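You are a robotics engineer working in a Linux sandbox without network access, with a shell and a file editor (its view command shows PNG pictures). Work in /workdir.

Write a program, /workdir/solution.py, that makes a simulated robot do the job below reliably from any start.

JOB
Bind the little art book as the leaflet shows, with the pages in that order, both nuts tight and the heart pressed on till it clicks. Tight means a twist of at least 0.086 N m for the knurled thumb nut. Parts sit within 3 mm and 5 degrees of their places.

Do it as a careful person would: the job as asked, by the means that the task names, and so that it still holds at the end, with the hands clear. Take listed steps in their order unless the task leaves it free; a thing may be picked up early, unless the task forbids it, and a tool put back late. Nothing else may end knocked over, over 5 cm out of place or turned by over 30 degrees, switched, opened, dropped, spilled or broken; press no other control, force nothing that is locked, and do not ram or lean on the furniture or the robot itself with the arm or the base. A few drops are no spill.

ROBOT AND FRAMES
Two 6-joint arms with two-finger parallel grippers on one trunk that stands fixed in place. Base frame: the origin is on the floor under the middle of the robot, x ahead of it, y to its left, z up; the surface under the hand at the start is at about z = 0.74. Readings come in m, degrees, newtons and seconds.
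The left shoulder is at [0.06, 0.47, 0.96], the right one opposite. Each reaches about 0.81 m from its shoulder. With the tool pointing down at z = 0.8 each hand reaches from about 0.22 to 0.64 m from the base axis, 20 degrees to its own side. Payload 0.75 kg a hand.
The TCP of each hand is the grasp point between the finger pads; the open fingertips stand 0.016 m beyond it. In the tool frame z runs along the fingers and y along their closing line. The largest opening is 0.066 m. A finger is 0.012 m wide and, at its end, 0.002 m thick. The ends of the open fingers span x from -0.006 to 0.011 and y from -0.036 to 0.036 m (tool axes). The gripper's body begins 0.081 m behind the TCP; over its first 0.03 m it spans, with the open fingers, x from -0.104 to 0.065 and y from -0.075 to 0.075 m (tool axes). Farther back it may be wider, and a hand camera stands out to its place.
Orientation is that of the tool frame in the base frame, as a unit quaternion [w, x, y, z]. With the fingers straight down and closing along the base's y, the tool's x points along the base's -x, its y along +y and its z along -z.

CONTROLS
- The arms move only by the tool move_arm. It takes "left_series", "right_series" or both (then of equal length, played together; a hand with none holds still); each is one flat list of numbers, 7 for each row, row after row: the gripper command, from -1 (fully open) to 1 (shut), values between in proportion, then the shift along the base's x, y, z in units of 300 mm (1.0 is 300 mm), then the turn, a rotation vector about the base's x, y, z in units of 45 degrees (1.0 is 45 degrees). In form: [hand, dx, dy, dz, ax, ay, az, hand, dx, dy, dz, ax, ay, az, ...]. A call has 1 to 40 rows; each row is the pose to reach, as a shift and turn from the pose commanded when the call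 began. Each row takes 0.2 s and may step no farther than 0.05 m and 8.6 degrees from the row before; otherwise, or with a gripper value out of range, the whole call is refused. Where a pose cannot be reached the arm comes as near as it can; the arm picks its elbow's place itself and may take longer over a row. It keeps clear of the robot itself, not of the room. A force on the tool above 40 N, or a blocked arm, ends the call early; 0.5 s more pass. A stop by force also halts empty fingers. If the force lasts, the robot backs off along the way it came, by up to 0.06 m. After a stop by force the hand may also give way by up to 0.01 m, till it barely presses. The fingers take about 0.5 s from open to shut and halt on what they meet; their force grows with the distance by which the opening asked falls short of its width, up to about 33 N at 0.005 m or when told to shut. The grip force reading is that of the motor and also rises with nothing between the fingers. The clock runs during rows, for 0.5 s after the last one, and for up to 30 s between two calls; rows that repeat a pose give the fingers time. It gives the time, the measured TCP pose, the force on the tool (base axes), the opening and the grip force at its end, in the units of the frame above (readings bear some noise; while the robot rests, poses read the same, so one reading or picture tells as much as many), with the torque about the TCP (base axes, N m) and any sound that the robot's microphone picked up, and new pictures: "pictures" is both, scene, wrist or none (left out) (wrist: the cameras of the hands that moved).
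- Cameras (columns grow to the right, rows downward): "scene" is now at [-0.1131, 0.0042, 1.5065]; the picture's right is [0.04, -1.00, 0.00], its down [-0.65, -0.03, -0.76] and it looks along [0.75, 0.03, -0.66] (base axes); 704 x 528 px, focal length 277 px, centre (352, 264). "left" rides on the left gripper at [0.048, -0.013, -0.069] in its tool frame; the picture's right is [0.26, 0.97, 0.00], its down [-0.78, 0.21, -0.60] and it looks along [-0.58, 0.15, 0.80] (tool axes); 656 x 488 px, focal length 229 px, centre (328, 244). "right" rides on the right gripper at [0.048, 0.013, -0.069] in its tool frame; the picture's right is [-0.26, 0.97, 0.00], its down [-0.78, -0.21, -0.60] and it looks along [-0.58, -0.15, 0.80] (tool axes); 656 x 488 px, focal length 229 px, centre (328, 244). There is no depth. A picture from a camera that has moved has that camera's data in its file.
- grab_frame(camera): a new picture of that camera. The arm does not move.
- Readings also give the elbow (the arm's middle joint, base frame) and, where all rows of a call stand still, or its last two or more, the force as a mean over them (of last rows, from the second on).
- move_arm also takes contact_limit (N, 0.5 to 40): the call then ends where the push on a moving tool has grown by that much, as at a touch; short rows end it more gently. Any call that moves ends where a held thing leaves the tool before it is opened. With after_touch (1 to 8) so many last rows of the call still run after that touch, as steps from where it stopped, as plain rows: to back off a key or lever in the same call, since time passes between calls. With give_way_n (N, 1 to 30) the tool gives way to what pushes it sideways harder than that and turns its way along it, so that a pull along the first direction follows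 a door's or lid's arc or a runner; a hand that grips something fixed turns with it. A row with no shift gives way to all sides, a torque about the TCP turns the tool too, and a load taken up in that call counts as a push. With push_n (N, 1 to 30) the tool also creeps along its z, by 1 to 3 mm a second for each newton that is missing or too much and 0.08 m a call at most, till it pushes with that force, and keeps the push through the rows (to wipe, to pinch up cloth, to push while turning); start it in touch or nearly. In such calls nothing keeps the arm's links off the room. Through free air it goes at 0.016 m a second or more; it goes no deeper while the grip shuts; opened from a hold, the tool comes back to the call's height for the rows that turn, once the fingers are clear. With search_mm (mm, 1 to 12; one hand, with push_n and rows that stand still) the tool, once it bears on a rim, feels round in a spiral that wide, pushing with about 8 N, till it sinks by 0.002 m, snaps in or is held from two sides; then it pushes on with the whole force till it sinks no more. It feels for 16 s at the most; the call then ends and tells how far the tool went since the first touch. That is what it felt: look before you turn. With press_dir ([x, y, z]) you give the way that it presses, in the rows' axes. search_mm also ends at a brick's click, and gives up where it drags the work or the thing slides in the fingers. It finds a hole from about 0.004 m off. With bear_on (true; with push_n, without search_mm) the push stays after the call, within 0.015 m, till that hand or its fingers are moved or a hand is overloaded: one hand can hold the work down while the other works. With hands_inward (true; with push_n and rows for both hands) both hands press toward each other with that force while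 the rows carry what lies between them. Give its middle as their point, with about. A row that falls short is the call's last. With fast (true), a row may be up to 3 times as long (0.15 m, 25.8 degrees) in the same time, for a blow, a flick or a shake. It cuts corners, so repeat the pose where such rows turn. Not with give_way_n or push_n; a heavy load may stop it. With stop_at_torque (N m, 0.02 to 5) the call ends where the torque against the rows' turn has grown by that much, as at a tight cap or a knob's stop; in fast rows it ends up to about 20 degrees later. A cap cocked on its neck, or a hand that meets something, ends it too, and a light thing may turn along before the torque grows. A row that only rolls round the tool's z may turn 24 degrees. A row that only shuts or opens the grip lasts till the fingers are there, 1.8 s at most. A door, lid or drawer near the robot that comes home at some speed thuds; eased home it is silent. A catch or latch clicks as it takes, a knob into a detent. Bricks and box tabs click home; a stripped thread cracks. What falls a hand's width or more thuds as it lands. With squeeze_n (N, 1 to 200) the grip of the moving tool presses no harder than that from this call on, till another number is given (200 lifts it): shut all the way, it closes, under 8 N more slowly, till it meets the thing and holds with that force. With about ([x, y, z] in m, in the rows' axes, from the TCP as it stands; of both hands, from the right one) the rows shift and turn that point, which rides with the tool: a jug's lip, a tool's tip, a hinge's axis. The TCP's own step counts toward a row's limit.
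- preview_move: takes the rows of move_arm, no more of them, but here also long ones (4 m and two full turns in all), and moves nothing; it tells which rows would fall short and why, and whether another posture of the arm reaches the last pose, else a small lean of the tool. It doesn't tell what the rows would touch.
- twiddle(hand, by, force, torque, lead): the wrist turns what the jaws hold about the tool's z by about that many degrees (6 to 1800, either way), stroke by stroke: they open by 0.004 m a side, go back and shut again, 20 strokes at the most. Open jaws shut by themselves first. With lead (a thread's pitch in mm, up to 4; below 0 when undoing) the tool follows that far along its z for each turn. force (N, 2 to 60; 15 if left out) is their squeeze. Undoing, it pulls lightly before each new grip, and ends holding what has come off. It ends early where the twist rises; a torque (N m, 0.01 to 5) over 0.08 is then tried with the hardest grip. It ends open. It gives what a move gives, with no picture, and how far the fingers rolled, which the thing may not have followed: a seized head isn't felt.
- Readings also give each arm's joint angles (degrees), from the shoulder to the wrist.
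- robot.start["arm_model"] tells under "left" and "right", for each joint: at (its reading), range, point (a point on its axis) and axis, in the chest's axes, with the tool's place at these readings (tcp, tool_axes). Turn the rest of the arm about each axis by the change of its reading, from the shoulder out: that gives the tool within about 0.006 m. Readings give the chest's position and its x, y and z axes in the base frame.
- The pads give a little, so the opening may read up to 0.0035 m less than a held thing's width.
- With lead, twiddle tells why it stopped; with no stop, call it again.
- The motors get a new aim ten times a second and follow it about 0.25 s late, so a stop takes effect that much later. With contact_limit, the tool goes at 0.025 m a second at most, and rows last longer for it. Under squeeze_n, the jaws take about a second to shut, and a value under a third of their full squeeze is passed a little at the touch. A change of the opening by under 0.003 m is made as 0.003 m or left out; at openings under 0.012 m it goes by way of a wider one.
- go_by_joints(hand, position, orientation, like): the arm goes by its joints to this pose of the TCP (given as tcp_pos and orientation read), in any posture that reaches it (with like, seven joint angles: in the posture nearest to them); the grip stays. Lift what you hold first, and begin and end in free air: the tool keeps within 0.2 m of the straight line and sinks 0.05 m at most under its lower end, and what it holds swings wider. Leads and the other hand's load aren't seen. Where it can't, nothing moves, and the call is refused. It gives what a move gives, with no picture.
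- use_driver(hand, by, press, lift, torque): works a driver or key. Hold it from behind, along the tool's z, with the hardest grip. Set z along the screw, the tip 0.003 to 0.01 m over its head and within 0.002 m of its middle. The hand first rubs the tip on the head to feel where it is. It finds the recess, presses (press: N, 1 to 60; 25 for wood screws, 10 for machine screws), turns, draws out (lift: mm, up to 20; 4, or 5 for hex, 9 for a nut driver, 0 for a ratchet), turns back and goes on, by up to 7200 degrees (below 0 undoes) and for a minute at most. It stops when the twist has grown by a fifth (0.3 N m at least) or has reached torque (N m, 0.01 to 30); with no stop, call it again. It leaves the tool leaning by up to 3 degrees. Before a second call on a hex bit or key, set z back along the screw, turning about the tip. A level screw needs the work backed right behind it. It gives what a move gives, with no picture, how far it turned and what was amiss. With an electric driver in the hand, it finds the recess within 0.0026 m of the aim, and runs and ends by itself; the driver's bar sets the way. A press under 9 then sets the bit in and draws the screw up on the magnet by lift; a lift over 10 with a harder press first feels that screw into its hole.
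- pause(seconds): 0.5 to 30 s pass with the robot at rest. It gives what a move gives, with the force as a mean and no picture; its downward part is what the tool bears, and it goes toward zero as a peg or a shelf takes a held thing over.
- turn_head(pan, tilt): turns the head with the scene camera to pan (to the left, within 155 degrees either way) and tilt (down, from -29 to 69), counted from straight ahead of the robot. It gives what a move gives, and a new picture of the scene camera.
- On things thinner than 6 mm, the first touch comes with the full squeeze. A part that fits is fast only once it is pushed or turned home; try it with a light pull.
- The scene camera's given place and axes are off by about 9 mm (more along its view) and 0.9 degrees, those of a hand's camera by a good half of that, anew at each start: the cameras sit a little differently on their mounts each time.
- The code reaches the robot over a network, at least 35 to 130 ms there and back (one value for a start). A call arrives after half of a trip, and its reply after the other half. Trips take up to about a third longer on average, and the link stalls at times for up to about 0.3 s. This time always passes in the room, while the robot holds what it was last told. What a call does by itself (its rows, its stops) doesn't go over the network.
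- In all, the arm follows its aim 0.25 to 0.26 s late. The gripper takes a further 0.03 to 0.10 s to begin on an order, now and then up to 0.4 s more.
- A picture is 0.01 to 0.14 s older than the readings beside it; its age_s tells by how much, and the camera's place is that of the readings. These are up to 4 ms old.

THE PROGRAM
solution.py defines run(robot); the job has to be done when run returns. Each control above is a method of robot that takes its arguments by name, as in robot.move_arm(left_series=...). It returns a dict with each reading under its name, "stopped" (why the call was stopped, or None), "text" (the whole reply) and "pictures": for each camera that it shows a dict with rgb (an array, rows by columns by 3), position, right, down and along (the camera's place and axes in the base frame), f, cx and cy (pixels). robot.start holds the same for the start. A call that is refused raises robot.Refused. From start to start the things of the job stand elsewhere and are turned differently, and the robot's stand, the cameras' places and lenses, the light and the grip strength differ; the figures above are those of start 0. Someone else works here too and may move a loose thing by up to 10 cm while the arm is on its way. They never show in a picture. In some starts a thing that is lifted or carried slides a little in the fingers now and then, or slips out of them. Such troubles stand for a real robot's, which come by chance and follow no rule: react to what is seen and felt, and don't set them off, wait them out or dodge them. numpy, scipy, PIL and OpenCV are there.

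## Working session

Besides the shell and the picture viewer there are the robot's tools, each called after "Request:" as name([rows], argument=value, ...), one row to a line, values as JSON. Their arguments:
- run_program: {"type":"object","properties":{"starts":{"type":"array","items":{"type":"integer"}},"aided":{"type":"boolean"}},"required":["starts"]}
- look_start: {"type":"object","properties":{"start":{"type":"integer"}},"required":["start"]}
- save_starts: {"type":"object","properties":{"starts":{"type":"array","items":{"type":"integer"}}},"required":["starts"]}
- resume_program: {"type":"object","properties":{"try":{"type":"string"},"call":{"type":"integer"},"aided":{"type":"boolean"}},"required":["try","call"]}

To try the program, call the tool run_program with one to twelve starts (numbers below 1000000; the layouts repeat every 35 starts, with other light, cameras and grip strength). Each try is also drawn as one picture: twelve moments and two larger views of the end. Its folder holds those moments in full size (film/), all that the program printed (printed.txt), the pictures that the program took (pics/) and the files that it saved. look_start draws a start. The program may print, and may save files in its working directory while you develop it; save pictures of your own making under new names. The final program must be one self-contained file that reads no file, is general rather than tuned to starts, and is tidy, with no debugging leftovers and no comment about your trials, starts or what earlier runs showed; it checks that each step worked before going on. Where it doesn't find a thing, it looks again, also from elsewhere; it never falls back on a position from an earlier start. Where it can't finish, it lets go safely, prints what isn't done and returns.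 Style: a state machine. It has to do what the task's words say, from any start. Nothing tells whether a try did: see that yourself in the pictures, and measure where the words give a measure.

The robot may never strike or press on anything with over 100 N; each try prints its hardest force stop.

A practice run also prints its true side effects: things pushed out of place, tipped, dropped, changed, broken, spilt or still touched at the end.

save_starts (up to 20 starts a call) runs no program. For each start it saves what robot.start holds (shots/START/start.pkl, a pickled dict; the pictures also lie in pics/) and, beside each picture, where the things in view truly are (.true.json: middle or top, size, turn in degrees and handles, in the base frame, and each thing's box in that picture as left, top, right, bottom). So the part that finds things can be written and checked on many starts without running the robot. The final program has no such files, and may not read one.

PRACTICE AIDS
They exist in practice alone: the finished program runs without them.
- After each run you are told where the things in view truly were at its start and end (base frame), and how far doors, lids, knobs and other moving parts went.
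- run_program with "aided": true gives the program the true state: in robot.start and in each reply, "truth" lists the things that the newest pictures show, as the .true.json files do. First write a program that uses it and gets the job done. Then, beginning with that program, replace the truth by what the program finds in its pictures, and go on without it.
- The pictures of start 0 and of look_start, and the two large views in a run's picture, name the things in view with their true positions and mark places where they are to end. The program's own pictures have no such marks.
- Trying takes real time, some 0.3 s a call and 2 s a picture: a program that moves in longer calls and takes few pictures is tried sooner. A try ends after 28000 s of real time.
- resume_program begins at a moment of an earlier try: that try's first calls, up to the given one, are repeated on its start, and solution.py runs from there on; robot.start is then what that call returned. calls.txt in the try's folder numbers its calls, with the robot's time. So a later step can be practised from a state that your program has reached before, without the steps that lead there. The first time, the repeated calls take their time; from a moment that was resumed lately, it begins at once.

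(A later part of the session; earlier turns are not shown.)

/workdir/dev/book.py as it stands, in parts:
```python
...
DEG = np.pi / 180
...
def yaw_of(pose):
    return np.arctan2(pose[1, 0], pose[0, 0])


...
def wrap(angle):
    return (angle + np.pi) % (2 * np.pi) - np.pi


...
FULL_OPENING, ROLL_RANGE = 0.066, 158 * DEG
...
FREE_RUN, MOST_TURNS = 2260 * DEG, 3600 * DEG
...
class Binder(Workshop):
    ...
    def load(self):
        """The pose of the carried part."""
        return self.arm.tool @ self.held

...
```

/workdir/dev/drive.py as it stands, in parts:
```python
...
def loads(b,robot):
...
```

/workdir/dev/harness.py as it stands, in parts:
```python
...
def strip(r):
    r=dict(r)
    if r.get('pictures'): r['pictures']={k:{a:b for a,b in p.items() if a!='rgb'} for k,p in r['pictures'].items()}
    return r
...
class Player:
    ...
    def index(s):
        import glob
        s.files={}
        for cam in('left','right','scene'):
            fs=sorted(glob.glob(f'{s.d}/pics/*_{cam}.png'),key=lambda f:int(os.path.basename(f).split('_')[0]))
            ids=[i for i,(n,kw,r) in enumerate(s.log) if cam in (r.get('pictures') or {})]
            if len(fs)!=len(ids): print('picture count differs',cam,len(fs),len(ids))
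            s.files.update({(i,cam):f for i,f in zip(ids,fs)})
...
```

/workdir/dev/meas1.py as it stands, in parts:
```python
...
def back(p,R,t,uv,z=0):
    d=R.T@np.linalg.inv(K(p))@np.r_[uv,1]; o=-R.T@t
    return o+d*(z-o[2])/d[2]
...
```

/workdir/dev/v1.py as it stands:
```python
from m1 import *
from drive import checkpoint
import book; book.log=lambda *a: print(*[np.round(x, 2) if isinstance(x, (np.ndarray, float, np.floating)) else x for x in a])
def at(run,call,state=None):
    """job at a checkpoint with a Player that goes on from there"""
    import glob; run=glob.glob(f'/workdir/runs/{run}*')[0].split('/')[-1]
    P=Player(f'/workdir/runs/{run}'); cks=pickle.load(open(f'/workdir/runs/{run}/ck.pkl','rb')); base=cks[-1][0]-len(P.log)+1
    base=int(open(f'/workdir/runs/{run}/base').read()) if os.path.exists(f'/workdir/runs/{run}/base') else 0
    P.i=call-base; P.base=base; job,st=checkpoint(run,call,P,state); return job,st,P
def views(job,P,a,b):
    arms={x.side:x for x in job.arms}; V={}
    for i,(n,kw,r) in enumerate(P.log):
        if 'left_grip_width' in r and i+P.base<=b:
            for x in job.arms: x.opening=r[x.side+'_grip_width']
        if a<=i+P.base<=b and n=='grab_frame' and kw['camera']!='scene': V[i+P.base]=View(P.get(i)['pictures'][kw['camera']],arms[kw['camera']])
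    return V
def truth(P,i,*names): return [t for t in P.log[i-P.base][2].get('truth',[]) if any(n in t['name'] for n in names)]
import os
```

```bash
cd /workdir/dev; cat > y3.py <<'E'
from v1 import *
import glob, book, collections
from drive import loads
run=sys.argv[1]
for d in sorted(glob.glob(f'/workdir/runs/{run}_start*')):
    cks=pickle.load(open(d+'/ck.pkl','rb'))
    P=None; out=[]; prev=None; kinds=[]
    for n,s,b in cks:
        if s not in('TIGHTEN','SCREW','PRESS'): continue
        job,st=loads(b,P)
        part=job.part
        kind='S' if s=='SCREW' else 'H' if s=='PRESS' else 'T' if part in job.proofs else 'F' if job.turned[part]+2*ROLL_RANGE>FREE_RUN else 'l'
        m=job.back.middle; y=yaw_of(job.back.pose)
        kinds.append((kind,job.nuts.index(part) if part in job.nuts else 9,m,y))
    # pose at checkpoint k is what was seen before stroke k-1
    if not kinds: continue
    print(d.split('/')[-1],'site',(kinds[0][2][:2]*1000).round(),'end',(kinds[-1][2][:2]*1000).round(),'yaw',round((kinds[-1][3]-kinds[0][3])/DEG))
    s=''
    for k in range(len(kinds)-2):
        dm=(kinds[k+2][2]-kinds[k+1][2])*1000; dy=wrap(kinds[k+2][3]-kinds[k+1][3])/DEG
        s+=f' {kinds[k][0]}{kinds[k][1]}({dm[0]:.0f},{dm[1]:.0f},{dy:.0f})'
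    print(s)
E
python3 y3.py 048
```

```text
048_start35 site [441. 148.] end [444. 145.] yaw -29
 S1(3,-4,-1) l1(1,-0,-1) l1(2,-1,0) l1(2,-0,-0) l1(1,-0,-0) l1(-0,0,-0) l1(2,-0,0) F1(-6,2,-4) T1(1,-1,-0) S0(-0,-5,1) l0(1,-0,-0) l0(1,-1,-0) l0(1,-1,-0) l0(1,-1,-0) l0(1,-1,0) l0(5,1,-5) F0(-3,2,-2) T0(1,1,-2) T1(-4,1,-4) T0(0,1,-2) T1(-5,1,-5) T0(-3,3,-4)
048_start38 site [324.  40.] end [319.  61.] yaw -33
 S1(0,-4,-0) l1(2,0,-1) l1(1,-1,-0) l1(1,0,-1) l1(0,-0,-0) l1(1,-1,-1) l1(0,0,-0) F1(-5,5,-6) T1(1,1,0) S0(1,0,-0) l0(-0,1,-0) l0(0,1,0) l0(0,1,-0) l0(0,1,-0) l0(0,1,0) l0(-1,-1,1) F0(-1,-2,-3) T0(1,-2,-2) F0(1,4,-1) T0(2,-0,-3) T1(-2,3,-2) T0(1,2,-2) T1(-5,5,-5) T0(-3,5,-7)
048_start40 site [300.  68.] end [234. 130.] yaw -56
 S0(1,1,0) l0(0,-0,-1) l0(0,-0,-0) l0(1,-0,-0) l0(0,-1,-0) l0(1,-0,-1) l0(-0,-0,-0) F0(-3,1,-2) F0(-6,7,-4) T0(1,-0,-0) S1(0,-1,-1) l1(-0,-1,-1) l1(0,-1,-1) l1(0,-1,-1) l1(0,-1,-2) l1(2,-1,-1) l1(4,-2,-5) F1(-4,6,-1) T1(1,-0,-1) T0(-2,1,-1) F0(-4,5,0) T0(-3,2,-3) T1(1,-1,-1) T0(-2,2,-2) F0(-4,5,0) T0(-3,3,-4) T1(1,1,-2) T0(-5,4,-4) T0(-1,3,-1) F0(-5,6,-1) T0(-3,3,-3) T0(-3,2,-2) T0(-2,1,-2) F0(-4,4,0) T0(-4,3,-3) T0(-2,2,-1) F0(-14,4,1) T0(-5,3,-1) T0(1,6,-3)
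048_start42 site [378. 270.] end [369. 285.] yaw -22
 S0(1,-1,-1) l0(1,1,-0) l0(1,1,-1) l0(1,1,-1) l0(1,1,-1) l0(1,1,-1) l0(0,1,-1) F0(-2,1,-2) F0(-5,2,-3) T0(1,-0,0) S1(2,1,0) l1(0,-1,-1) l1(1,-1,-1) l1(1,-1,-1) l1(1,-1,-1) l1(1,-1,-0) l1(1,-1,-1) F1(-4,3,-2) T1(0,0,-1) T0(-1,0,-0) F0(-3,1,-0) T0(-2,1,-0) T1(1,0,-1) T0(-1,0,-0) F0(-2,1,-0) T0(-2,1,-1) T1(0,1,-1) T0(-3,2,-0)
048_start44 site [298.  54.] end [278.  86.] yaw -36
 S1(-1,-1,-0) l1(1,-1,-0) l1(-1,-1,0) l1(-0,0,0) l1(0,-0,-0) l1(1,-0,-1) l1(-0,0,-1) F1(-5,4,-6) T1(-1,0,-0) F1(-7,6,-2) T1(-2,1,-2) S0(0,-1,-1) l0(1,-1,-0) l0(0,-0,-1) l0(2,-2,0) l0(1,-1,-1) l0(1,-0,-0) l0(0,-0,0) F0(-4,8,-4) T0(3,5,-2) T1(-3,4,-3) T0(2,3,-2) T1(-2,2,-3) T0(1,6,-5)
048_start46 site [277.  47.] end [236. 104.] yaw -37
 S1(1,1,1) l1(0,-1,-1) l1(0,-1,-0) l1(0,-1,-0) l1(-1,-1,-0) l1(0,-1,-0) l1(-1,-1,-0) F1(-4,3,-2) T1(-0,0,0) F1(-9,6,-5) T1(-2,0,-1) F1(-7,6,-2) T1(1,-1,0) S0(0,-0,0) l0(1,-1,-0) l0(1,-1,-1) l0(1,-1,-0) l0(1,-1,-1) l0(1,-1,-1) l0(2,-0,-2) F0(-0,3,-2) T0(0,2,-1) T1(-1,0,-0) F1(-5,6,-3) T1(-2,1,-1) F1(-4,4,-0) T1(-2,0,-1) F1(-6,6,-3) T1(-2,3,-1) T0(1,2,-2) F0(-2,3,-2) T0(2,2,-3) T1(-2,2,0) F1(-5,3,-0) T1(-0,2,1) F1(-2,4,2) T1(0,2,1) T0(2,1,-4) T1(-0,2,1) T0(1,3,-1)
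048_start47 site [304. -62.] end [288. -87.] yaw -29
 S0(-1,2,-0) l0(0,1,-0) l0(0,1,0) l0(0,1,0) l0(-1,2,1) l0(0,1,1) l0(-0,2,-0) F0(-3,-2,-2) T0(-2,-5,-1) F0(-3,-4,-1) T0(-2,-6,-1) F0(-6,-12,-3) T0(1,-0,1) S1(-0,1,-1) l1(0,1,0) l1(0,0,-0) l1(0,1,-0) l1(-0,1,0) l1(-0,1,-0) l1(0,1,-0) F1(-1,-1,-3) T1(0,-2,-1) F1(1,2,-1) T1(2,-0,-3) T0(-1,-2,-2) T1(2,-0,-3) T0(-3,-5,-2) T1(-0,-5,-6)
048_start50 site [263.  76.] end [237. 101.] yaw -38
 S0(0,-1,-1) l0(-0,-0,-0) l0(0,-0,-1) l0(0,0,-0) l0(-0,-1,-0) l0(-1,-1,1) l0(-1,0,-0) F0(-5,4,-3) F0(-7,5,-3) T0(-1,1,-0) F0(-4,3,-3) T0(-2,2,-1) F0(-5,5,-4) T0(0,-1,-0) S1(1,-0,-1) l1(-1,-1,-2) l1(1,-1,-1) l1(0,-1,-0) l1(0,-1,-1) l1(0,-1,-1) l1(-0,-1,-1) F1(-1,7,-3) T1(0,1,-2) T0(-2,2,-2) T1(0,2,-2) T0(-1,2,-2) T1(-1,2,-3)
048_start51 site [297. 138.] end [255. 158.] yaw -51
 S0(-1,1,1) l0(-0,-1,-1) l0(-0,-0,-0) l0(1,-1,-0) l0(0,-0,-0) l0(-0,-0,-0) l0(-1,-1,-0) F0(-6,2,-3) T0(-2,2,-1) F0(-10,5,-9) T0(-3,1,-1) F0(-10,5,-4) T0(1,-1,0) S1(1,-2,-2) l1(1,-2,-2) l1(1,-1,-1) l1(1,-1,-1) l1(1,-0,-2) l1(1,-1,-1) l1(0,0,-1) F1(0,4,-5) T1(-0,2,-2) F1(-3,3,-3) T1(1,2,-2) T0(-2,1,1) F0(-5,2,-0) T0(-3,1,-1) T1(-0,1,-2) T0(-3,1,-1) T1(-1,1,-6)
048_start54 site [386. 262.] end [380. 263.] yaw -27
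 S0(1,1,-1) l0(-0,-1,-0) l0(0,-1,-1) l0(0,-1,-0) l0(1,-1,-0) l0(-0,-2,0) l0(0,-0,-1) F0(-7,1,-2) T0(-1,1,-3) S1(1,-1,-1) l1(1,-1,-0) l1(1,-1,-1) l1(1,-1,-1) l1(0,-1,-0) l1(0,-1,-0) l1(2,-0,-1) F1(-0,4,-4) T1(1,1,-1) T0(-1,1,-0) F0(-2,1,0) T0(-1,1,-2) T1(1,0,-2) T0(-2,1,-1) T1(-1,2,-4)
```

```bash
cd /workdir/dev; cat x7.py; cat > y4.py <<'E'
import glob,re,sys,numpy as np
for d in sorted(glob.glob(f'/workdir/runs/{sys.argv[1]}_start*')):
    L=open(d+'/notes.txt').read().split('\n'); tw=[]; ang=[]; print(d.split('/')[-1])
    for l in L:
        s=l.strip()
        if s.startswith('gripped') and '[' in s: tw=[]; ang=[re.findall(r"\('(\w)', (\d+)\)",s)]
        if s.startswith('twist'):
            p=s.split(); tw.append(float(p[2])); ang.append(re.findall(r"\('(\w)', (\d+)\)",s)); turned=p[1]
        if s.startswith('test'):
            p=s.split(); a=[dict(x) for x in ang]; keys=set(a[0])&set(a[-1])
            mv={k:(int(a[-1][k])-int(a[0][k])+180)%360-180 for k in keys}
            late={k:(int(a[-1][k])-int(a[-5][k])+180)%360-180 for k in keys if k in a[-5]}
            print('  ',turned,' '.join(f'{int(t*100):3d}' for t in tw),'| base',p[3],'net %.2f'%(float(p[2])-float(p[3])),mv,late)
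E
python3 y4.py 048
```

```text
import glob,re,sys,numpy as np
rows=[]
for d in sorted(glob.glob('/workdir/runs/04[568]_start*')):
    nuts=[]; strokes=[]; firm={}
    for l in open(d+'/notes.txt'):
        s=l.strip()
        if s.startswith('gripped ['): stroke=[]; g=[int(x) for x in re.findall(r"'t', (\d+)",s)]; strokes.append((g,stroke))
        if s.startswith('twist'):
            w=s.split(); stroke.append((int(w[1]),float(w[2]),[int(x) for x in re.findall(r"'t', (\d+)",s)]))
        if s.startswith('test '): stroke.append(float(s.split()[3]))
    for g,st in strokes:
        base=st.pop() if st and isinstance(st[-1],float) else np.nan
        if len(st)<6 or st[1][0]-st[0][0]>5 or not g or any(len(x[2])!=len(g) for x in st): continue
        A=np.unwrap(np.array([g]+[x[2] for x in st]),period=360,axis=0); j=np.argmax(np.ptp(A,axis=0)); A=A[:,j]-A[0,j]
        rows.append((A[-1]-A[-4],A[-1],d[-11:],[x[1] for x in st],base))
run=[r for r in rows if r[0]>=5]; stop=[r for r in rows if r[0]<=2]
print('running'); [print(r[:3],' '.join(f'{t:.2f}'[1:] for t in r[3]),r[4]) for r in run]
print('between'); [print(r[:3],' '.join(f'{t:.2f}'[1:] for t in r[3]),r[4]) for r in rows if 2<r[0]<5]
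print('stop',len(stop)); stop.sort(key=lambda r:np.mean(r[3][-4:])); [print(r[:3],' '.join(f'{t:.2f}'[1:] for t in r[3]),r[4]) for r in stop[:14]]
print(np.percentile([np.mean(r[3][-4:]) for r in stop],[5,25,50,75,95]))
048_start35
   2561  25  32  34  32  28  33  33  37 | base 0.07 net 0.26 {'t': 1} {'t': 0}
   2307  25  27  35  34  33  25  27  27 | base 0.07 net 0.21 {'t': 0} {'t': -1}
   2585   7  14  35  38  33  31  35  35 | base 0.07 net 0.27 {'t': 0} {'t': 0}
   2331  27  33  34  30  32  28  32  25 | base 0.07 net 0.23 {'t': 0} {'t': 0}
   2609  32  39  37  37  31  31  35  36 | base 0.07 net 0.27 {'t': 0} {'t': 0}
   2355  26  30  35  36  28  28  24  23 | base 0.07 net 0.19 {'t': 0} {'t': 0}
   2633  32  42  35  33  32  33  34  33 | base 0.07 net 0.26 {'t': 0} {'t': -1}
048_start38
   2551  27  39  37  34  37  37  33  36 | base 0.08 net 0.28 {'t': 1} {'t': 0}
   2259   6   5   9   8   9  32  33  31 | base 0.08 net 0.18 {'t': 14} {'t': 3}
   2313  23  28  28  28  31  36  39  45 | base 0.08 net 0.30 {'t': 1} {'t': 0}
   2575  11  37  43  37  38  40  34  34 | base 0.08 net 0.28 {'t': 0} {'t': 0}
   2337  26  28  28  28  31  39  43  49 | base 0.08 net 0.32 {'t': 1} {'t': 1}
   2599  10  33  34  28  43  35  39  22 | base 0.08 net 0.27 {'t': 0} {'t': -1}
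   2361  26  26  28  26  31  34  44  51 | base 0.08 net 0.32 {'t': 0} {'t': 0}
   2623  33  36  28  47  44  39  36  39 | base 0.08 net 0.31 {'t': 0} {'t': -1}
048_start40
   2875   0  16  22  28  34  37  39  40 | base 0.05 net 0.32 {'t': 2} {'t': 0}
   2283  23  25  28  28  26  27  31  33 | base 0.01 net 0.28 {'t': 1} {'t': 0}
   2899   9   8   7   4   4  36  40  42 | base 0.05 net 0.26 {'t': 0} {'t': 0}
   2968  20  24  26  24  35  36  39  38 | base 0.05 net 0.32 {'t': 1} {'t': 0}
   2307  21  28  34  32  30  31  34  37 | base 0.01 net 0.32 {'t': 1} {'t': 0}
   2992   1   7   7   7  24  28  40  39 | base 0.05 net 0.28 {'t': 0} {'t': 0}
   3061  20  26  16  27  37  39  38  39 | base 0.04 net 0.34 {'t': 0} {'t': 0}
   2331  28  32  34  28  27  27  28  31 | base 0.01 net 0.28 {'t': 1} {'t': 0}
   3085   3   1  21  28  36  39  41  37 | base 0.04 net 0.34 {'t': 0} {'t': 0}
   3109   6   8  10  19  30  39  43  38 | base 0.04 net 0.34 {'t': 0} {'t': 1}
   3178   7   4  17  28  33  40  34  42 | base 0.04 net 0.33 {'t': -1} {'t': -1}
   3202   7   9  17  30  39  33  37  38 | base 0.04 net 0.33 {'t': 0} {'t': -1}
   3226   2   5   8  10  27  37  44  44 | base 0.04 net 0.34 {'t': 1} {'t': 1}
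   3280   8  14  26  23  37  38  33  38 | base 0.04 net 0.33 {'t': 0} {'t': -1}
   3304   9   9   7   7  18  37  41  38 | base 0.04 net 0.29 {'t': 0} {'t': 0}
   3358  20  20  32  40  43  45  43  38 | base 0.04 net 0.38 {'t': 0} {'t': 0}
   3382  22  32  33  38  38  34  51  48 | base 0.04 net 0.39 {'t': -1} {'t': 0}
   3406  17  23  31  23  28  27  33  48 | base 0.04 net 0.30 {'t': -1} {'t': -1}
048_start41
048_start42
   2880  17  12  32  34  33  34  33  34 | base 0.11 net 0.22 {'t': 7} {'t': -1}
   2273  23  37  36  34  32  32  32  26 | base 0.11 net 0.20 {'t': 1} {'t': 1}
   2904  21  21  16  20  20  21  30  37 | base 0.11 net 0.16 {'t': 17} {'t': 7}
   2958  20  30  34  33  33  32  32  38 | base 0.11 net 0.23 {'t': 5} {'t': 1}
   2297  21  32  39  31  32  30  28  30 | base 0.11 net 0.19 {'t': 0} {'t': 1}
   2982  21  17  22  17  22  32  36  35 | base 0.11 net 0.20 {'t': 15} {'t': 4}
   3036  24  33  37  35  37  30  30  35 | base 0.11 net 0.22 {'t': 3} {'t': 1}
   2321  25  35  37  27  35  30  30  31 | base 0.11 net 0.21 {'t': -1} {'t': -1}
   3060  17  28  31  36  39  34  33  37 | base 0.11 net 0.25 {'t': 4} {'t': -1}
   3084  16  32  32  31  34  33  36  37 | base 0.11 net 0.24 {'t': 4} {'t': 0}
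048_start43
048_start44
   2511  14  13  15  15  20  17  20  19 | base 0.08 net 0.11 {'t': 24} {'t': 12}
   2565  20  24  28  19  27  30  30  32 | base 0.08 net 0.22 {'t': 2} {'t': 1}
   2350  26  31  30  40  43  41  37  32 | base 0.12 net 0.26 {'t': 1} {'t': 0}
   2589   8  16  26  28  18  30  33  38 | base 0.08 net 0.22 {'t': 0} {'t': 0}
   2374  27  28  33  36  38  39  36  37 | base 0.12 net 0.26 {'t': 0} {'t': 0}
   2613  24  27  31  21  28  26  38  37 | base 0.08 net 0.25 {'t': 0} {'t': 1}
   2398  28  36  37  41  40  47  41  40 | base 0.12 net 0.30 {'t': 1} {'t': 0}
   2637  18  30  28  28  28  32  40  41 | base 0.08 net 0.27 {'t': 0} {'t': 1}
048_start46
   2442   4  14  12  10  16  15  19  13 | base 0.1 net 0.06 {'t': 19} {'t': 11}
   2691  25   8  18  12  28  26  35  35 | base 0.09 net 0.22 {'t': 1} {'t': 1}
   2745  19  20  18  24  30  30  31  32 | base 0.09 net 0.22 {'t': 2} {'t': 0}
   2225  15  25  20  30  26  34  37  33 | base 0.08 net 0.24 {'t': 0} {'t': 0}
   2769   8  15  16  18  14  14  11  31 | base 0.09 net 0.08 {'t': 8} {'t': 9}
   2838  14  16  11  28  30  33  33  30 | base 0.09 net 0.22 {'t': 3} {'t': 0}
   2892  18  17  14  16  26  28  34  33 | base 0.09 net 0.21 {'t': 1} {'t': 2}
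   2946  10  17  25  32  30  34  36  35 | base 0.09 net 0.25 {'t': 2} {'t': 1}
   2249   9  10  10  26  30  35  35  42 | base 0.08 net 0.27 {'t': 0} {'t': 0}
   2303  28  26  27  32  34  31  41  40 | base 0.08 net 0.29 {'t': 1} {'t': 0}
   2970  17  13  13  15  28  37  35  35 | base 0.09 net 0.25 {'t': 2} {'t': 0}
   3024  18  14  17  25  32  33  39  35 | base 0.09 net 0.26 {'t': 0} {'t': 0}
   3078  21  20  33  39  36  41  38  39 | base 0.09 net 0.29 {'t': 1} {'t': 0}
   2327  20  27  24  31  33  41  38  38 | base 0.08 net 0.29 {'t': 0} {'t': 0}
   3102  15  17  28  35  37  39  37  35 | base 0.09 net 0.28 {'t': 2} {'t': 1}
   2351  17  24  26  28  32  39  41  36 | base 0.08 net 0.29 {'t': 0} {'t': 0}
   3126  18  17  28  36  35  32  40  34 | base 0.09 net 0.26 {'t': 2} {'t': 0}
048_start47
   2365  13  15  15  16  19  15  22  15 | base 0.08 net 0.10 {'t': 22} {'t': 12}
   2464   9  12  13  13  14  20  15  19 | base 0.07 net 0.10 {'t': 22} {'t': 11}
   2548  21  28  26  30  28  31  31  28 | base 0.07 net 0.23 {'t': 1} {'t': 0}
   2239   8  10   8  11  12   6  13  13 | base 0.04 net 0.07 {'t': 1} {'t': 0}
   2293  21  28  32  44  36  34  44  38 | base 0.04 net 0.34 {'t': 0} {'t': 0}
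   2572   8   5  21  25  32  28  33  36 | base 0.07 net 0.25 {'t': 6} {'t': 0}
   2317  14  26  34  21  35  26  42  39 | base 0.04 net 0.32 {'t': 0} {'t': 0}
   2596  19  28  30  30  21  35  27  34 | base 0.07 net 0.22 {'t': 1} {'t': 0}
   2341  24  25  28  38  33  32  40  32 | base 0.04 net 0.30 {'t': 0} {'t': 0}
   2620  17  25  24  30  31  34  30  31 | base 0.07 net 0.24 {'t': 1} {'t': 0}
048_start50
   2607   8   7  15  11  14  28  31  32 | base 0.08 net 0.18 {'t': 17} {'t': 5}
   2661   9  11   8  27  34  30  28  32 | base 0.08 net 0.23 {'t': 8} {'t': 0}
   2715  10  16  23  30  28  33  28  27 | base 0.08 net 0.21 {'t': 5} {'t': 1}
   2371  20  24  26  24  31  33  35  30 | base 0.09 net 0.23 {'t': 1} {'t': 0}
   2739   5   8  24  31  42  45  38  33 | base 0.08 net 0.32 {'t': 7} {'t': 0}
   2395  21  28  23  28  33  39  33  33 | base 0.09 net 0.26 {'t': 0} {'t': 0}
   2763  19  26  26  42  42  41  36  34 | base 0.08 net 0.30 {'t': 1} {'t': 1}
   2419  23  25  25  24  32  33  31  35 | base 0.09 net 0.24 {'t': 0} {'t': 0}
   2787  23  23  26  28  39  39  44  33 | base 0.08 net 0.31 {'t': 1} {'t': -1}
048_start51
   2442   9  15  20  25  25  21  12   7 | base 0.12 net 0.04 {'t': 10} {'t': 8}
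   2616  19  21  16  16  31  28  26  31 | base 0.1 net 0.19 {'t': 1} {'t': 1}
   2670  18  20  19  25  30  32  30  27 | base 0.1 net 0.20 {'t': 1} {'t': 0}
   2304  10  13  14  22   7  34  40  35 | base 0.07 net 0.22 {'t': 3} {'t': 3}
   2358   6  10  18  27  32  49  42  40 | base 0.07 net 0.34 {'t': 1} {'t': 0}
   2694  22  15  13  12  15  10  25  31 | base 0.1 net 0.10 {'t': -1} {'t': 0}
   2748  15  22  19  31  28  32  31  32 | base 0.1 net 0.20 {'t': -1} {'t': 0}
   2382   7   8  26  30  12   5  32  38 | base 0.07 net 0.15 {'t': 5} {'t': 6}
   2772  18  15  15  33  35  28  35  28 | base 0.1 net 0.22 {'t': 0} {'t': 1}
   2406   6   6  23  24  39  37  39  39 | base 0.07 net 0.31 {'t': 1} {'t': -1}
   2796  17  17  19  34  30  28  26  28 | base 0.1 net 0.18 {'t': 0} {'t': 0}
048_start54
   2550  19  20  27  28  39  35  32  30 | base 0.06 net 0.28 {'t': 0} {'t': 0}
   2338  23  21  30  37  39  31  35  38 | base 0.1 net 0.26 {'t': 0} {'t': 0}
   2574  15   9  13  12  27  32  28  32 | base 0.06 net 0.24 {'t': 1} {'t': 1}
   2628  24  28  33  35  41  38  39  35 | base 0.06 net 0.32 {'t': 0} {'t': 0}
   2362  18  19  30  30  39  33  35  37 | base 0.1 net 0.26 {'t': 1} {'t': 0}
   2652  19  28  32  37  32  34  36  30 | base 0.06 net 0.27 {'t': 1} {'t': 0}
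   2386  25  25  28  33  38  33  41  38 | base 0.1 net 0.27 {'t': 1} {'t': 1}
   2676  19  28  32  37  30  40  30  38 | base 0.06 net 0.28 {'t': -1} {'t': 0}
```

```bash
cd /workdir/dev; cat > y5.py <<'E'
import glob,re,sys,numpy as np
rows=[]
for d in sorted(glob.glob('/workdir/runs/04[568]_start*')):
    strokes=[]; firm={}; cur=None; nutk=0; base={}
    for l in open(d+'/notes.txt'):
        s=l.strip()
        if s.startswith('gripped ['): stroke=[]; g=[int(x) for x in re.findall(r"'t', (\d+)",s)]; strokes.append((g,stroke))
        if s.startswith('twist'):
            w=s.split(); stroke.append((int(w[1]),float(w[2]),[int(x) for x in re.findall(r"'t', (\d+)",s)]))
        if s.startswith('test '): stroke.append(float(s.split()[3]))
    last=np.nan
    for g,st in strokes:
        base=st.pop() if st and isinstance(st[-1],float) else np.nan
        if len(st)<2: continue
        if st[1][0]-st[0][0]>6:
            last=np.mean(sorted(x[1] for x in st)[:4]) if len(st)>5 else last; continue
        if not g or any(len(x[2])!=len(g) for x in st): continue
        if np.isnan(base): base=last
        A=np.unwrap(np.array([g]+[x[2] for x in st]),period=360,axis=0); j=np.argmax(np.ptp(A,axis=0)); A=A[:,j]-A[0,j]
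        rows.append((d[-11:],np.array([x[1] for x in st]),A,base,st[1][0]-st[0][0]))
print(len(rows))
for w in 3,4:
  for th in .1,.12,.14,.15,.16,.18:
    fp=[];fn=[];ks=[]
    for name,T,A,base,step in rows:
        k=next((k for k in range(w,len(T)+1) if T[k-w:k].mean()>base+th),None)
        if k is not None:
            ks.append(k)
            if A[-1]-A[k]>=4 or A[k]-A[k-1]>=.7*step and k==len(T): fp.append((name,k,int(A[-1]-A[k])))
        elif A[-1]-A[-4]<=2: fn.append(name[-7:])
    print(w,th,'false pass',fp,'miss',len(fn),fn if len(fn)<12 else '',np.mean(ks))
for r in rows:
    if 'start12' in r[0] or r[0].endswith('start5'): print(r[0],(r[1]*100).astype(int),r[2].astype(int),round(r[3],2))
E
python3 y5.py
```

```text
150
3 0.1 false pass [('/046_start1', 14, 0), ('046_start12', 13, 4), ('046_start12', 7, 19), ('046_start12', 5, 20), ('/046_start2', 3, 29), ('048_start40', 3, 9), ('048_start40', 3, 11), ('048_start44', 7, 4), ('048_start51', 5, 7), ('048_start51', 4, 6)] miss 0 [] 4.0
3 0.12 false pass [('046_start12', 7, 19), ('046_start12', 5, 20), ('/046_start2', 4, 27), ('048_start40', 3, 9), ('048_start40', 3, 11), ('048_start51', 4, 6)] miss 0 [] 3.9136690647482015
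3 0.14 false pass [('046_start12', 11, 8), ('046_start12', 5, 20), ('/046_start2', 4, 27), ('048_start40', 3, 9), ('048_start40', 3, 11), ('048_start51', 4, 6)] miss 0 [] 4.065217391304348
3 0.15 false pass [('046_start12', 12, 6), ('046_start12', 6, 16), ('/046_start2', 4, 27), ('048_start40', 3, 9), ('048_start40', 3, 11), ('048_start51', 5, 4)] miss 0 [] 4.246376811594203
3 0.16 false pass [('046_start12', 12, 6), ('046_start12', 6, 16), ('048_start40', 3, 9), ('048_start40', 3, 11)] miss 0 [] 4.467153284671533
3 0.18 false pass [('046_start12', 10, 6), ('048_start40', 3, 9), ('048_start40', 3, 11)] miss 1 ['_start5'] 4.8283582089552235
4 0.1 false pass [('046_start12', 13, 4), ('046_start12', 5, 25), ('046_start12', 5, 20), ('/046_start2', 4, 27), ('048_start40', 4, 6), ('048_start40', 4, 8), ('048_start44', 8, 0), ('048_start51', 6, 6), ('048_start51', 4, 6)] miss 0 [] 4.608391608391608
4 0.12 false pass [('046_start12', 10, 11), ('046_start12', 5, 20), ('/046_start2', 5, 27), ('048_start40', 4, 6), ('048_start40', 4, 8)] miss 0 [] 4.690647482014389
4 0.14 false pass [('046_start12', 12, 6), ('046_start12', 6, 16), ('/046_start2', 5, 27), ('048_start40', 4, 6), ('048_start40', 4, 8)] miss 0 [] 4.869565217391305
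4 0.15 false pass [('046_start12', 12, 6), ('046_start12', 7, 14), ('048_start40', 4, 6), ('048_start40', 4, 8)] miss 0 [] 5.044117647058823
4 0.16 false pass [('046_start12', 14, 0), ('046_start12', 7, 14), ('048_start40', 4, 6), ('048_start40', 4, 8)] miss 0 [] 5.155555555555556
4 0.18 false pass [('046_start12', 10, 6), ('048_start40', 4, 6), ('048_start40', 4, 8)] miss 3 ['start13', 'start15', '_start5'] 5.488549618320611
046_start12 [16 15 12 17 16 20 21 22 19 20 23 25 26 23] [ 0  2  4  6  9 12 15 18 20 22 24 26 28 30 33] 0.16
046_start12 [11 16 17 16 16 22 19 21 21 22 22 25 28 21] [ 0  3  6  8 11 14 16 20 22 26 29 30 34 36 40] 0.14
046_start12 [ 9 16 13 22 19 24 20 25 26 30 28] [ 0  2  5  8 11 14 17 20 22 24 28 30] 0.14
046_start12 [ 9 20 12 11 18 16 20 12 18 21 20 23 18 26] [ 0  3  5  8 11 13 16 19 22 24 27 30 32 34 38] 0.05
046_start12 [24 33 31 31 30] [0 1 1 1 1 0] 0.05
046_start12 [12  9 15 19 26 20 21 23 24 26 28 31] [ 0  3  6  9 12 14 18 20 22 25 28 31 34] 0.05
/046_start5 [12 23 24 21 18 16 20 18 20 22 24 23 24 24] [0 2 2 1 2 2 2 2 2 2 2 2 2 2 2] 0.06
/046_start5 [25 28 24 21 25 17 25 25 24 23 16 21 22 28] [0 1 1 1 1 1 1 0 1 1 1 1 1 1 1] 0.06
/046_start5 [25 20 26 27 17 22 23 28 19 25 24 21 24 30] [0 2 2 2 2 2 1 2 2 2 2 2 2 2 2] 0.06
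/046_start5 [22 24 23 22 26 14 24 21 20 31 27 26 27] [0 2 2 2 2 2 2 1 1 2 2 2 2 2] 0.06
/046_start5 [26 26 25 24 21 24 23 28 30 31] [ 0 -1  0  0  0  0  0 -1 -1  0  0] 0.04
/046_start5 [14 30 33 19 25 25] [0 2 1 2 2 2 2] 0.04
```

```bash
cd /workdir; cat solution.py; cat dev/ed.py; grep -v "home\|twist" runs/050_start42/notes.txt | tail -60
```

```text
import sys; sys.path.insert(0,'/workdir/dev')
from drive import *
def take_nut(job,nut,z=1.5):
    job.part=nut; arm=job.take(job.best_arm(nut.middle)); foot=job.find_nut()
    tool = arm.wound_back(shift(*foot) @ shift(z=FINGERTIP[2] + z * MM) @ pointing(0))
    job.dev_watch()
    roll = (yaw_of(tool) - yaw_of(job.back.pose) - 110 * DEG) % np.pi
    job.grip_nut(tool @ turn("z", roll) @ shift(-FINGERTIP[0]))
    return arm
def turns(job,n,deg,tag):
    arm=job.arm
    for _ in range(n):
        arm.roll(deg*DEG,5*DEG); job.dev_nut(tag,round(arm.joints[5]/DEG,1),round(arm.twist,3),round(arm.opening*1000,1))
def exp(job,state):
    nuts=[p for p in job.seats if p.shape is NUT]
    for k,nut in enumerate(nuts):
        log('NUT',k)
        arm=take_nut(job,nut)
        arm.bear_down(26,1.5*MM); arm.bear_down(26)
        turns(job,2,3,'fwd')
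        for rep in range(4):
            turns(job,5,2.5,'fwd'); turns(job,12,-0.58,'back')
        turns(job,6,2.5,'fwd')
        arm.release(); job.dev_nut('released')
        arm.rise(30*MM); job.dev_nut('risen fast')
    return State.DONE
def run(robot): drive(robot,resume=('048_start42',1534),before=exp)
def edit(p,*pairs):
    p='/workdir/src/'+p; s=open(p).read()
    for a,b in pairs:
        assert s.count(a)==1,(p,a,s.count(a)); s=s.replace(a,b)
    open(p,'w').write(s)
def between(p,a,b,new):
    p='/workdir/src/'+p; s=open(p).read(); assert s.count(a)==1,(a,s.count(a)); i=s.index(a); j=s.index(b,i+1); open(p,'w').write(s[:i]+new+s[j:])
   back 47.3 -0.06 20.0 [('t', 346), ('t', 7)] ['b-85.0']
   fwd 45.5 0.15 20.0 [('t', 347), ('t', 7)] ['b-85.0']
   fwd 43.7 0.21 20.0 [('t', 349), ('t', 7)] ['b-85.0']
   fwd 41.3 0.3 20.0 [('t', 351), ('t', 7)] ['b-85.0']
   fwd 38.9 0.29 20.0 [('t', 351), ('t', 7)] ['b-85.0']
   fwd 36.3 0.3 20.0 [('t', 352), ('t', 7)] ['b-85.0']
   back 36.2 0.14 20.0 [('t', 352), ('t', 7)] ['b-85.0']
   back 36.2 0.05 20.0 [('t', 352), ('t', 7)] ['b-85.0']
   back 36.4 0.0 20.0 [('t', 351), ('t', 7)] ['b-85.0']
   back 37.0 -0.04 20.0 [('t', 351), ('t', 7)] ['b-85.0']
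   back 37.9 -0.02 20.0 [('t', 350), ('t', 7)] ['b-85.0']
   back 38.2 -0.04 20.0 [('t', 350), ('t', 7)] ['b-85.0']
   back 39.0 -0.02 20.0 [('t', 349), ('t', 7)] ['b-85.0']
   back 39.0 -0.04 20.0 [('t', 349), ('t', 7)] ['b-85.0']
   back 40.2 -0.03 20.0 [('t', 348), ('t', 7)] ['b-85.0']
   back 40.3 -0.05 20.0 [('t', 347), ('t', 7)] ['b-85.0']
   back 41.3 -0.11 20.0 [('t', 347), ('t', 7)] ['b-85.0']
   back 41.5 -0.13 20.0 [('t', 346), ('t', 7)] ['b-85.0']
   fwd 39.7 0.15 20.0 [('t', 348), ('t', 7)] ['b-85.0']
   fwd 37.9 0.21 20.0 [('t', 350), ('t', 7)] ['b-85.0']
   fwd 35.6 0.35 20.0 [('t', 351), ('t', 7)] ['b-85.0']
   fwd 33.2 0.3 20.0 [('t', 352), ('t', 7)] ['b-85.0']
   fwd 30.6 0.38 20.0 [('t', 352), ('t', 7)] ['b-85.0']
   back 30.5 0.12 20.0 [('t', 352), ('t', 7)] ['b-85.0']
   back 30.5 0.04 20.0 [('t', 352), ('t', 7)] ['b-85.0']
   back 30.8 -0.0 19.6 [('t', 352), ('t', 7)] ['b-85.0']
   back 31.5 -0.09 19.6 [('t', 351), ('t', 7)] ['b-85.0']
   back 31.9 -0.07 19.6 [('t', 350), ('t', 7)] ['b-85.0']
   back 32.6 -0.08 19.6 [('t', 350), ('t', 7)] ['b-85.0']
   back 33.1 -0.1 19.6 [('t', 349), ('t', 7)] ['b-85.0']
   back 33.9 -0.05 19.6 [('t', 348), ('t', 7)] ['b-85.0']
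   back 34.0 -0.04 19.6 [('t', 348), ('t', 7)] ['b-85.0']
   back 34.9 -0.05 19.6 [('t', 348), ('t', 7)] ['b-85.0']
   back 35.0 -0.14 19.6 [('t', 347), ('t', 7)] ['b-85.0']
   back 36.4 -0.11 19.6 [('t', 346), ('t', 7)] ['b-85.0']
   fwd 34.7 0.18 19.6 [('t', 348), ('t', 7)] ['b-85.0']
   fwd 32.5 0.2 20.0 [('t', 350), ('t', 7)] ['b-85.0']
   fwd 30.1 0.32 20.0 [('t', 352), ('t', 7)] ['b-85.0']
   fwd 27.7 0.36 19.6 [('t', 352), ('t', 7)] ['b-85.0']
   fwd 25.0 0.33 19.6 [('t', 352), ('t', 7)] ['b-85.0']
   back 24.8 0.12 19.6 [('t', 352), ('t', 7)] ['b-85.0']
   back 24.8 0.06 19.6 [('t', 352), ('t', 7)] ['b-85.0']
   back 25.2 -0.06 19.6 [('t', 352), ('t', 7)] ['b-85.0']
   back 25.7 -0.08 19.6 [('t', 351), ('t', 7)] ['b-85.0']
   back 26.6 -0.07 19.6 [('t', 350), ('t', 7)] ['b-85.0']
   back 26.7 -0.03 19.6 [('t', 350), ('t', 7)] ['b-85.0']
   back 27.6 -0.07 19.6 [('t', 349), ('t', 7)] ['b-85.0']
   back 28.3 -0.07 19.6 [('t', 348), ('t', 7)] ['b-85.0']
   back 28.4 -0.05 19.6 [('t', 348), ('t', 7)] ['b-85.0']
   back 29.4 -0.07 19.6 [('t', 347), ('t', 7)] ['b-85.0']
   back 29.7 -0.1 19.6 [('t', 347), ('t', 7)] ['b-85.0']
   back 30.1 -0.12 19.6 [('t', 347), ('t', 7)] ['b-85.0']
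   fwd 28.7 0.12 19.6 [('t', 348), ('t', 7)] ['b-85.0']
   fwd 26.6 0.25 19.6 [('t', 350), ('t', 7)] ['b-85.0']
   fwd 24.4 0.33 19.6 [('t', 352), ('t', 7)] ['b-85.0']
   fwd 21.9 0.33 19.6 [('t', 352), ('t', 7)] ['b-85.0']
   fwd 19.2 0.36 19.6 [('t', 351), ('t', 6)] ['b-86.0']
   fwd 16.8 0.39 20.0 [('t', 351), ('t', 7)] ['b-86.0']
   released [('t', 351), ('t', 6)] ['b-86.0']
   risen fast [('t', 351), ('t', 7)] ['b-86.0']
```

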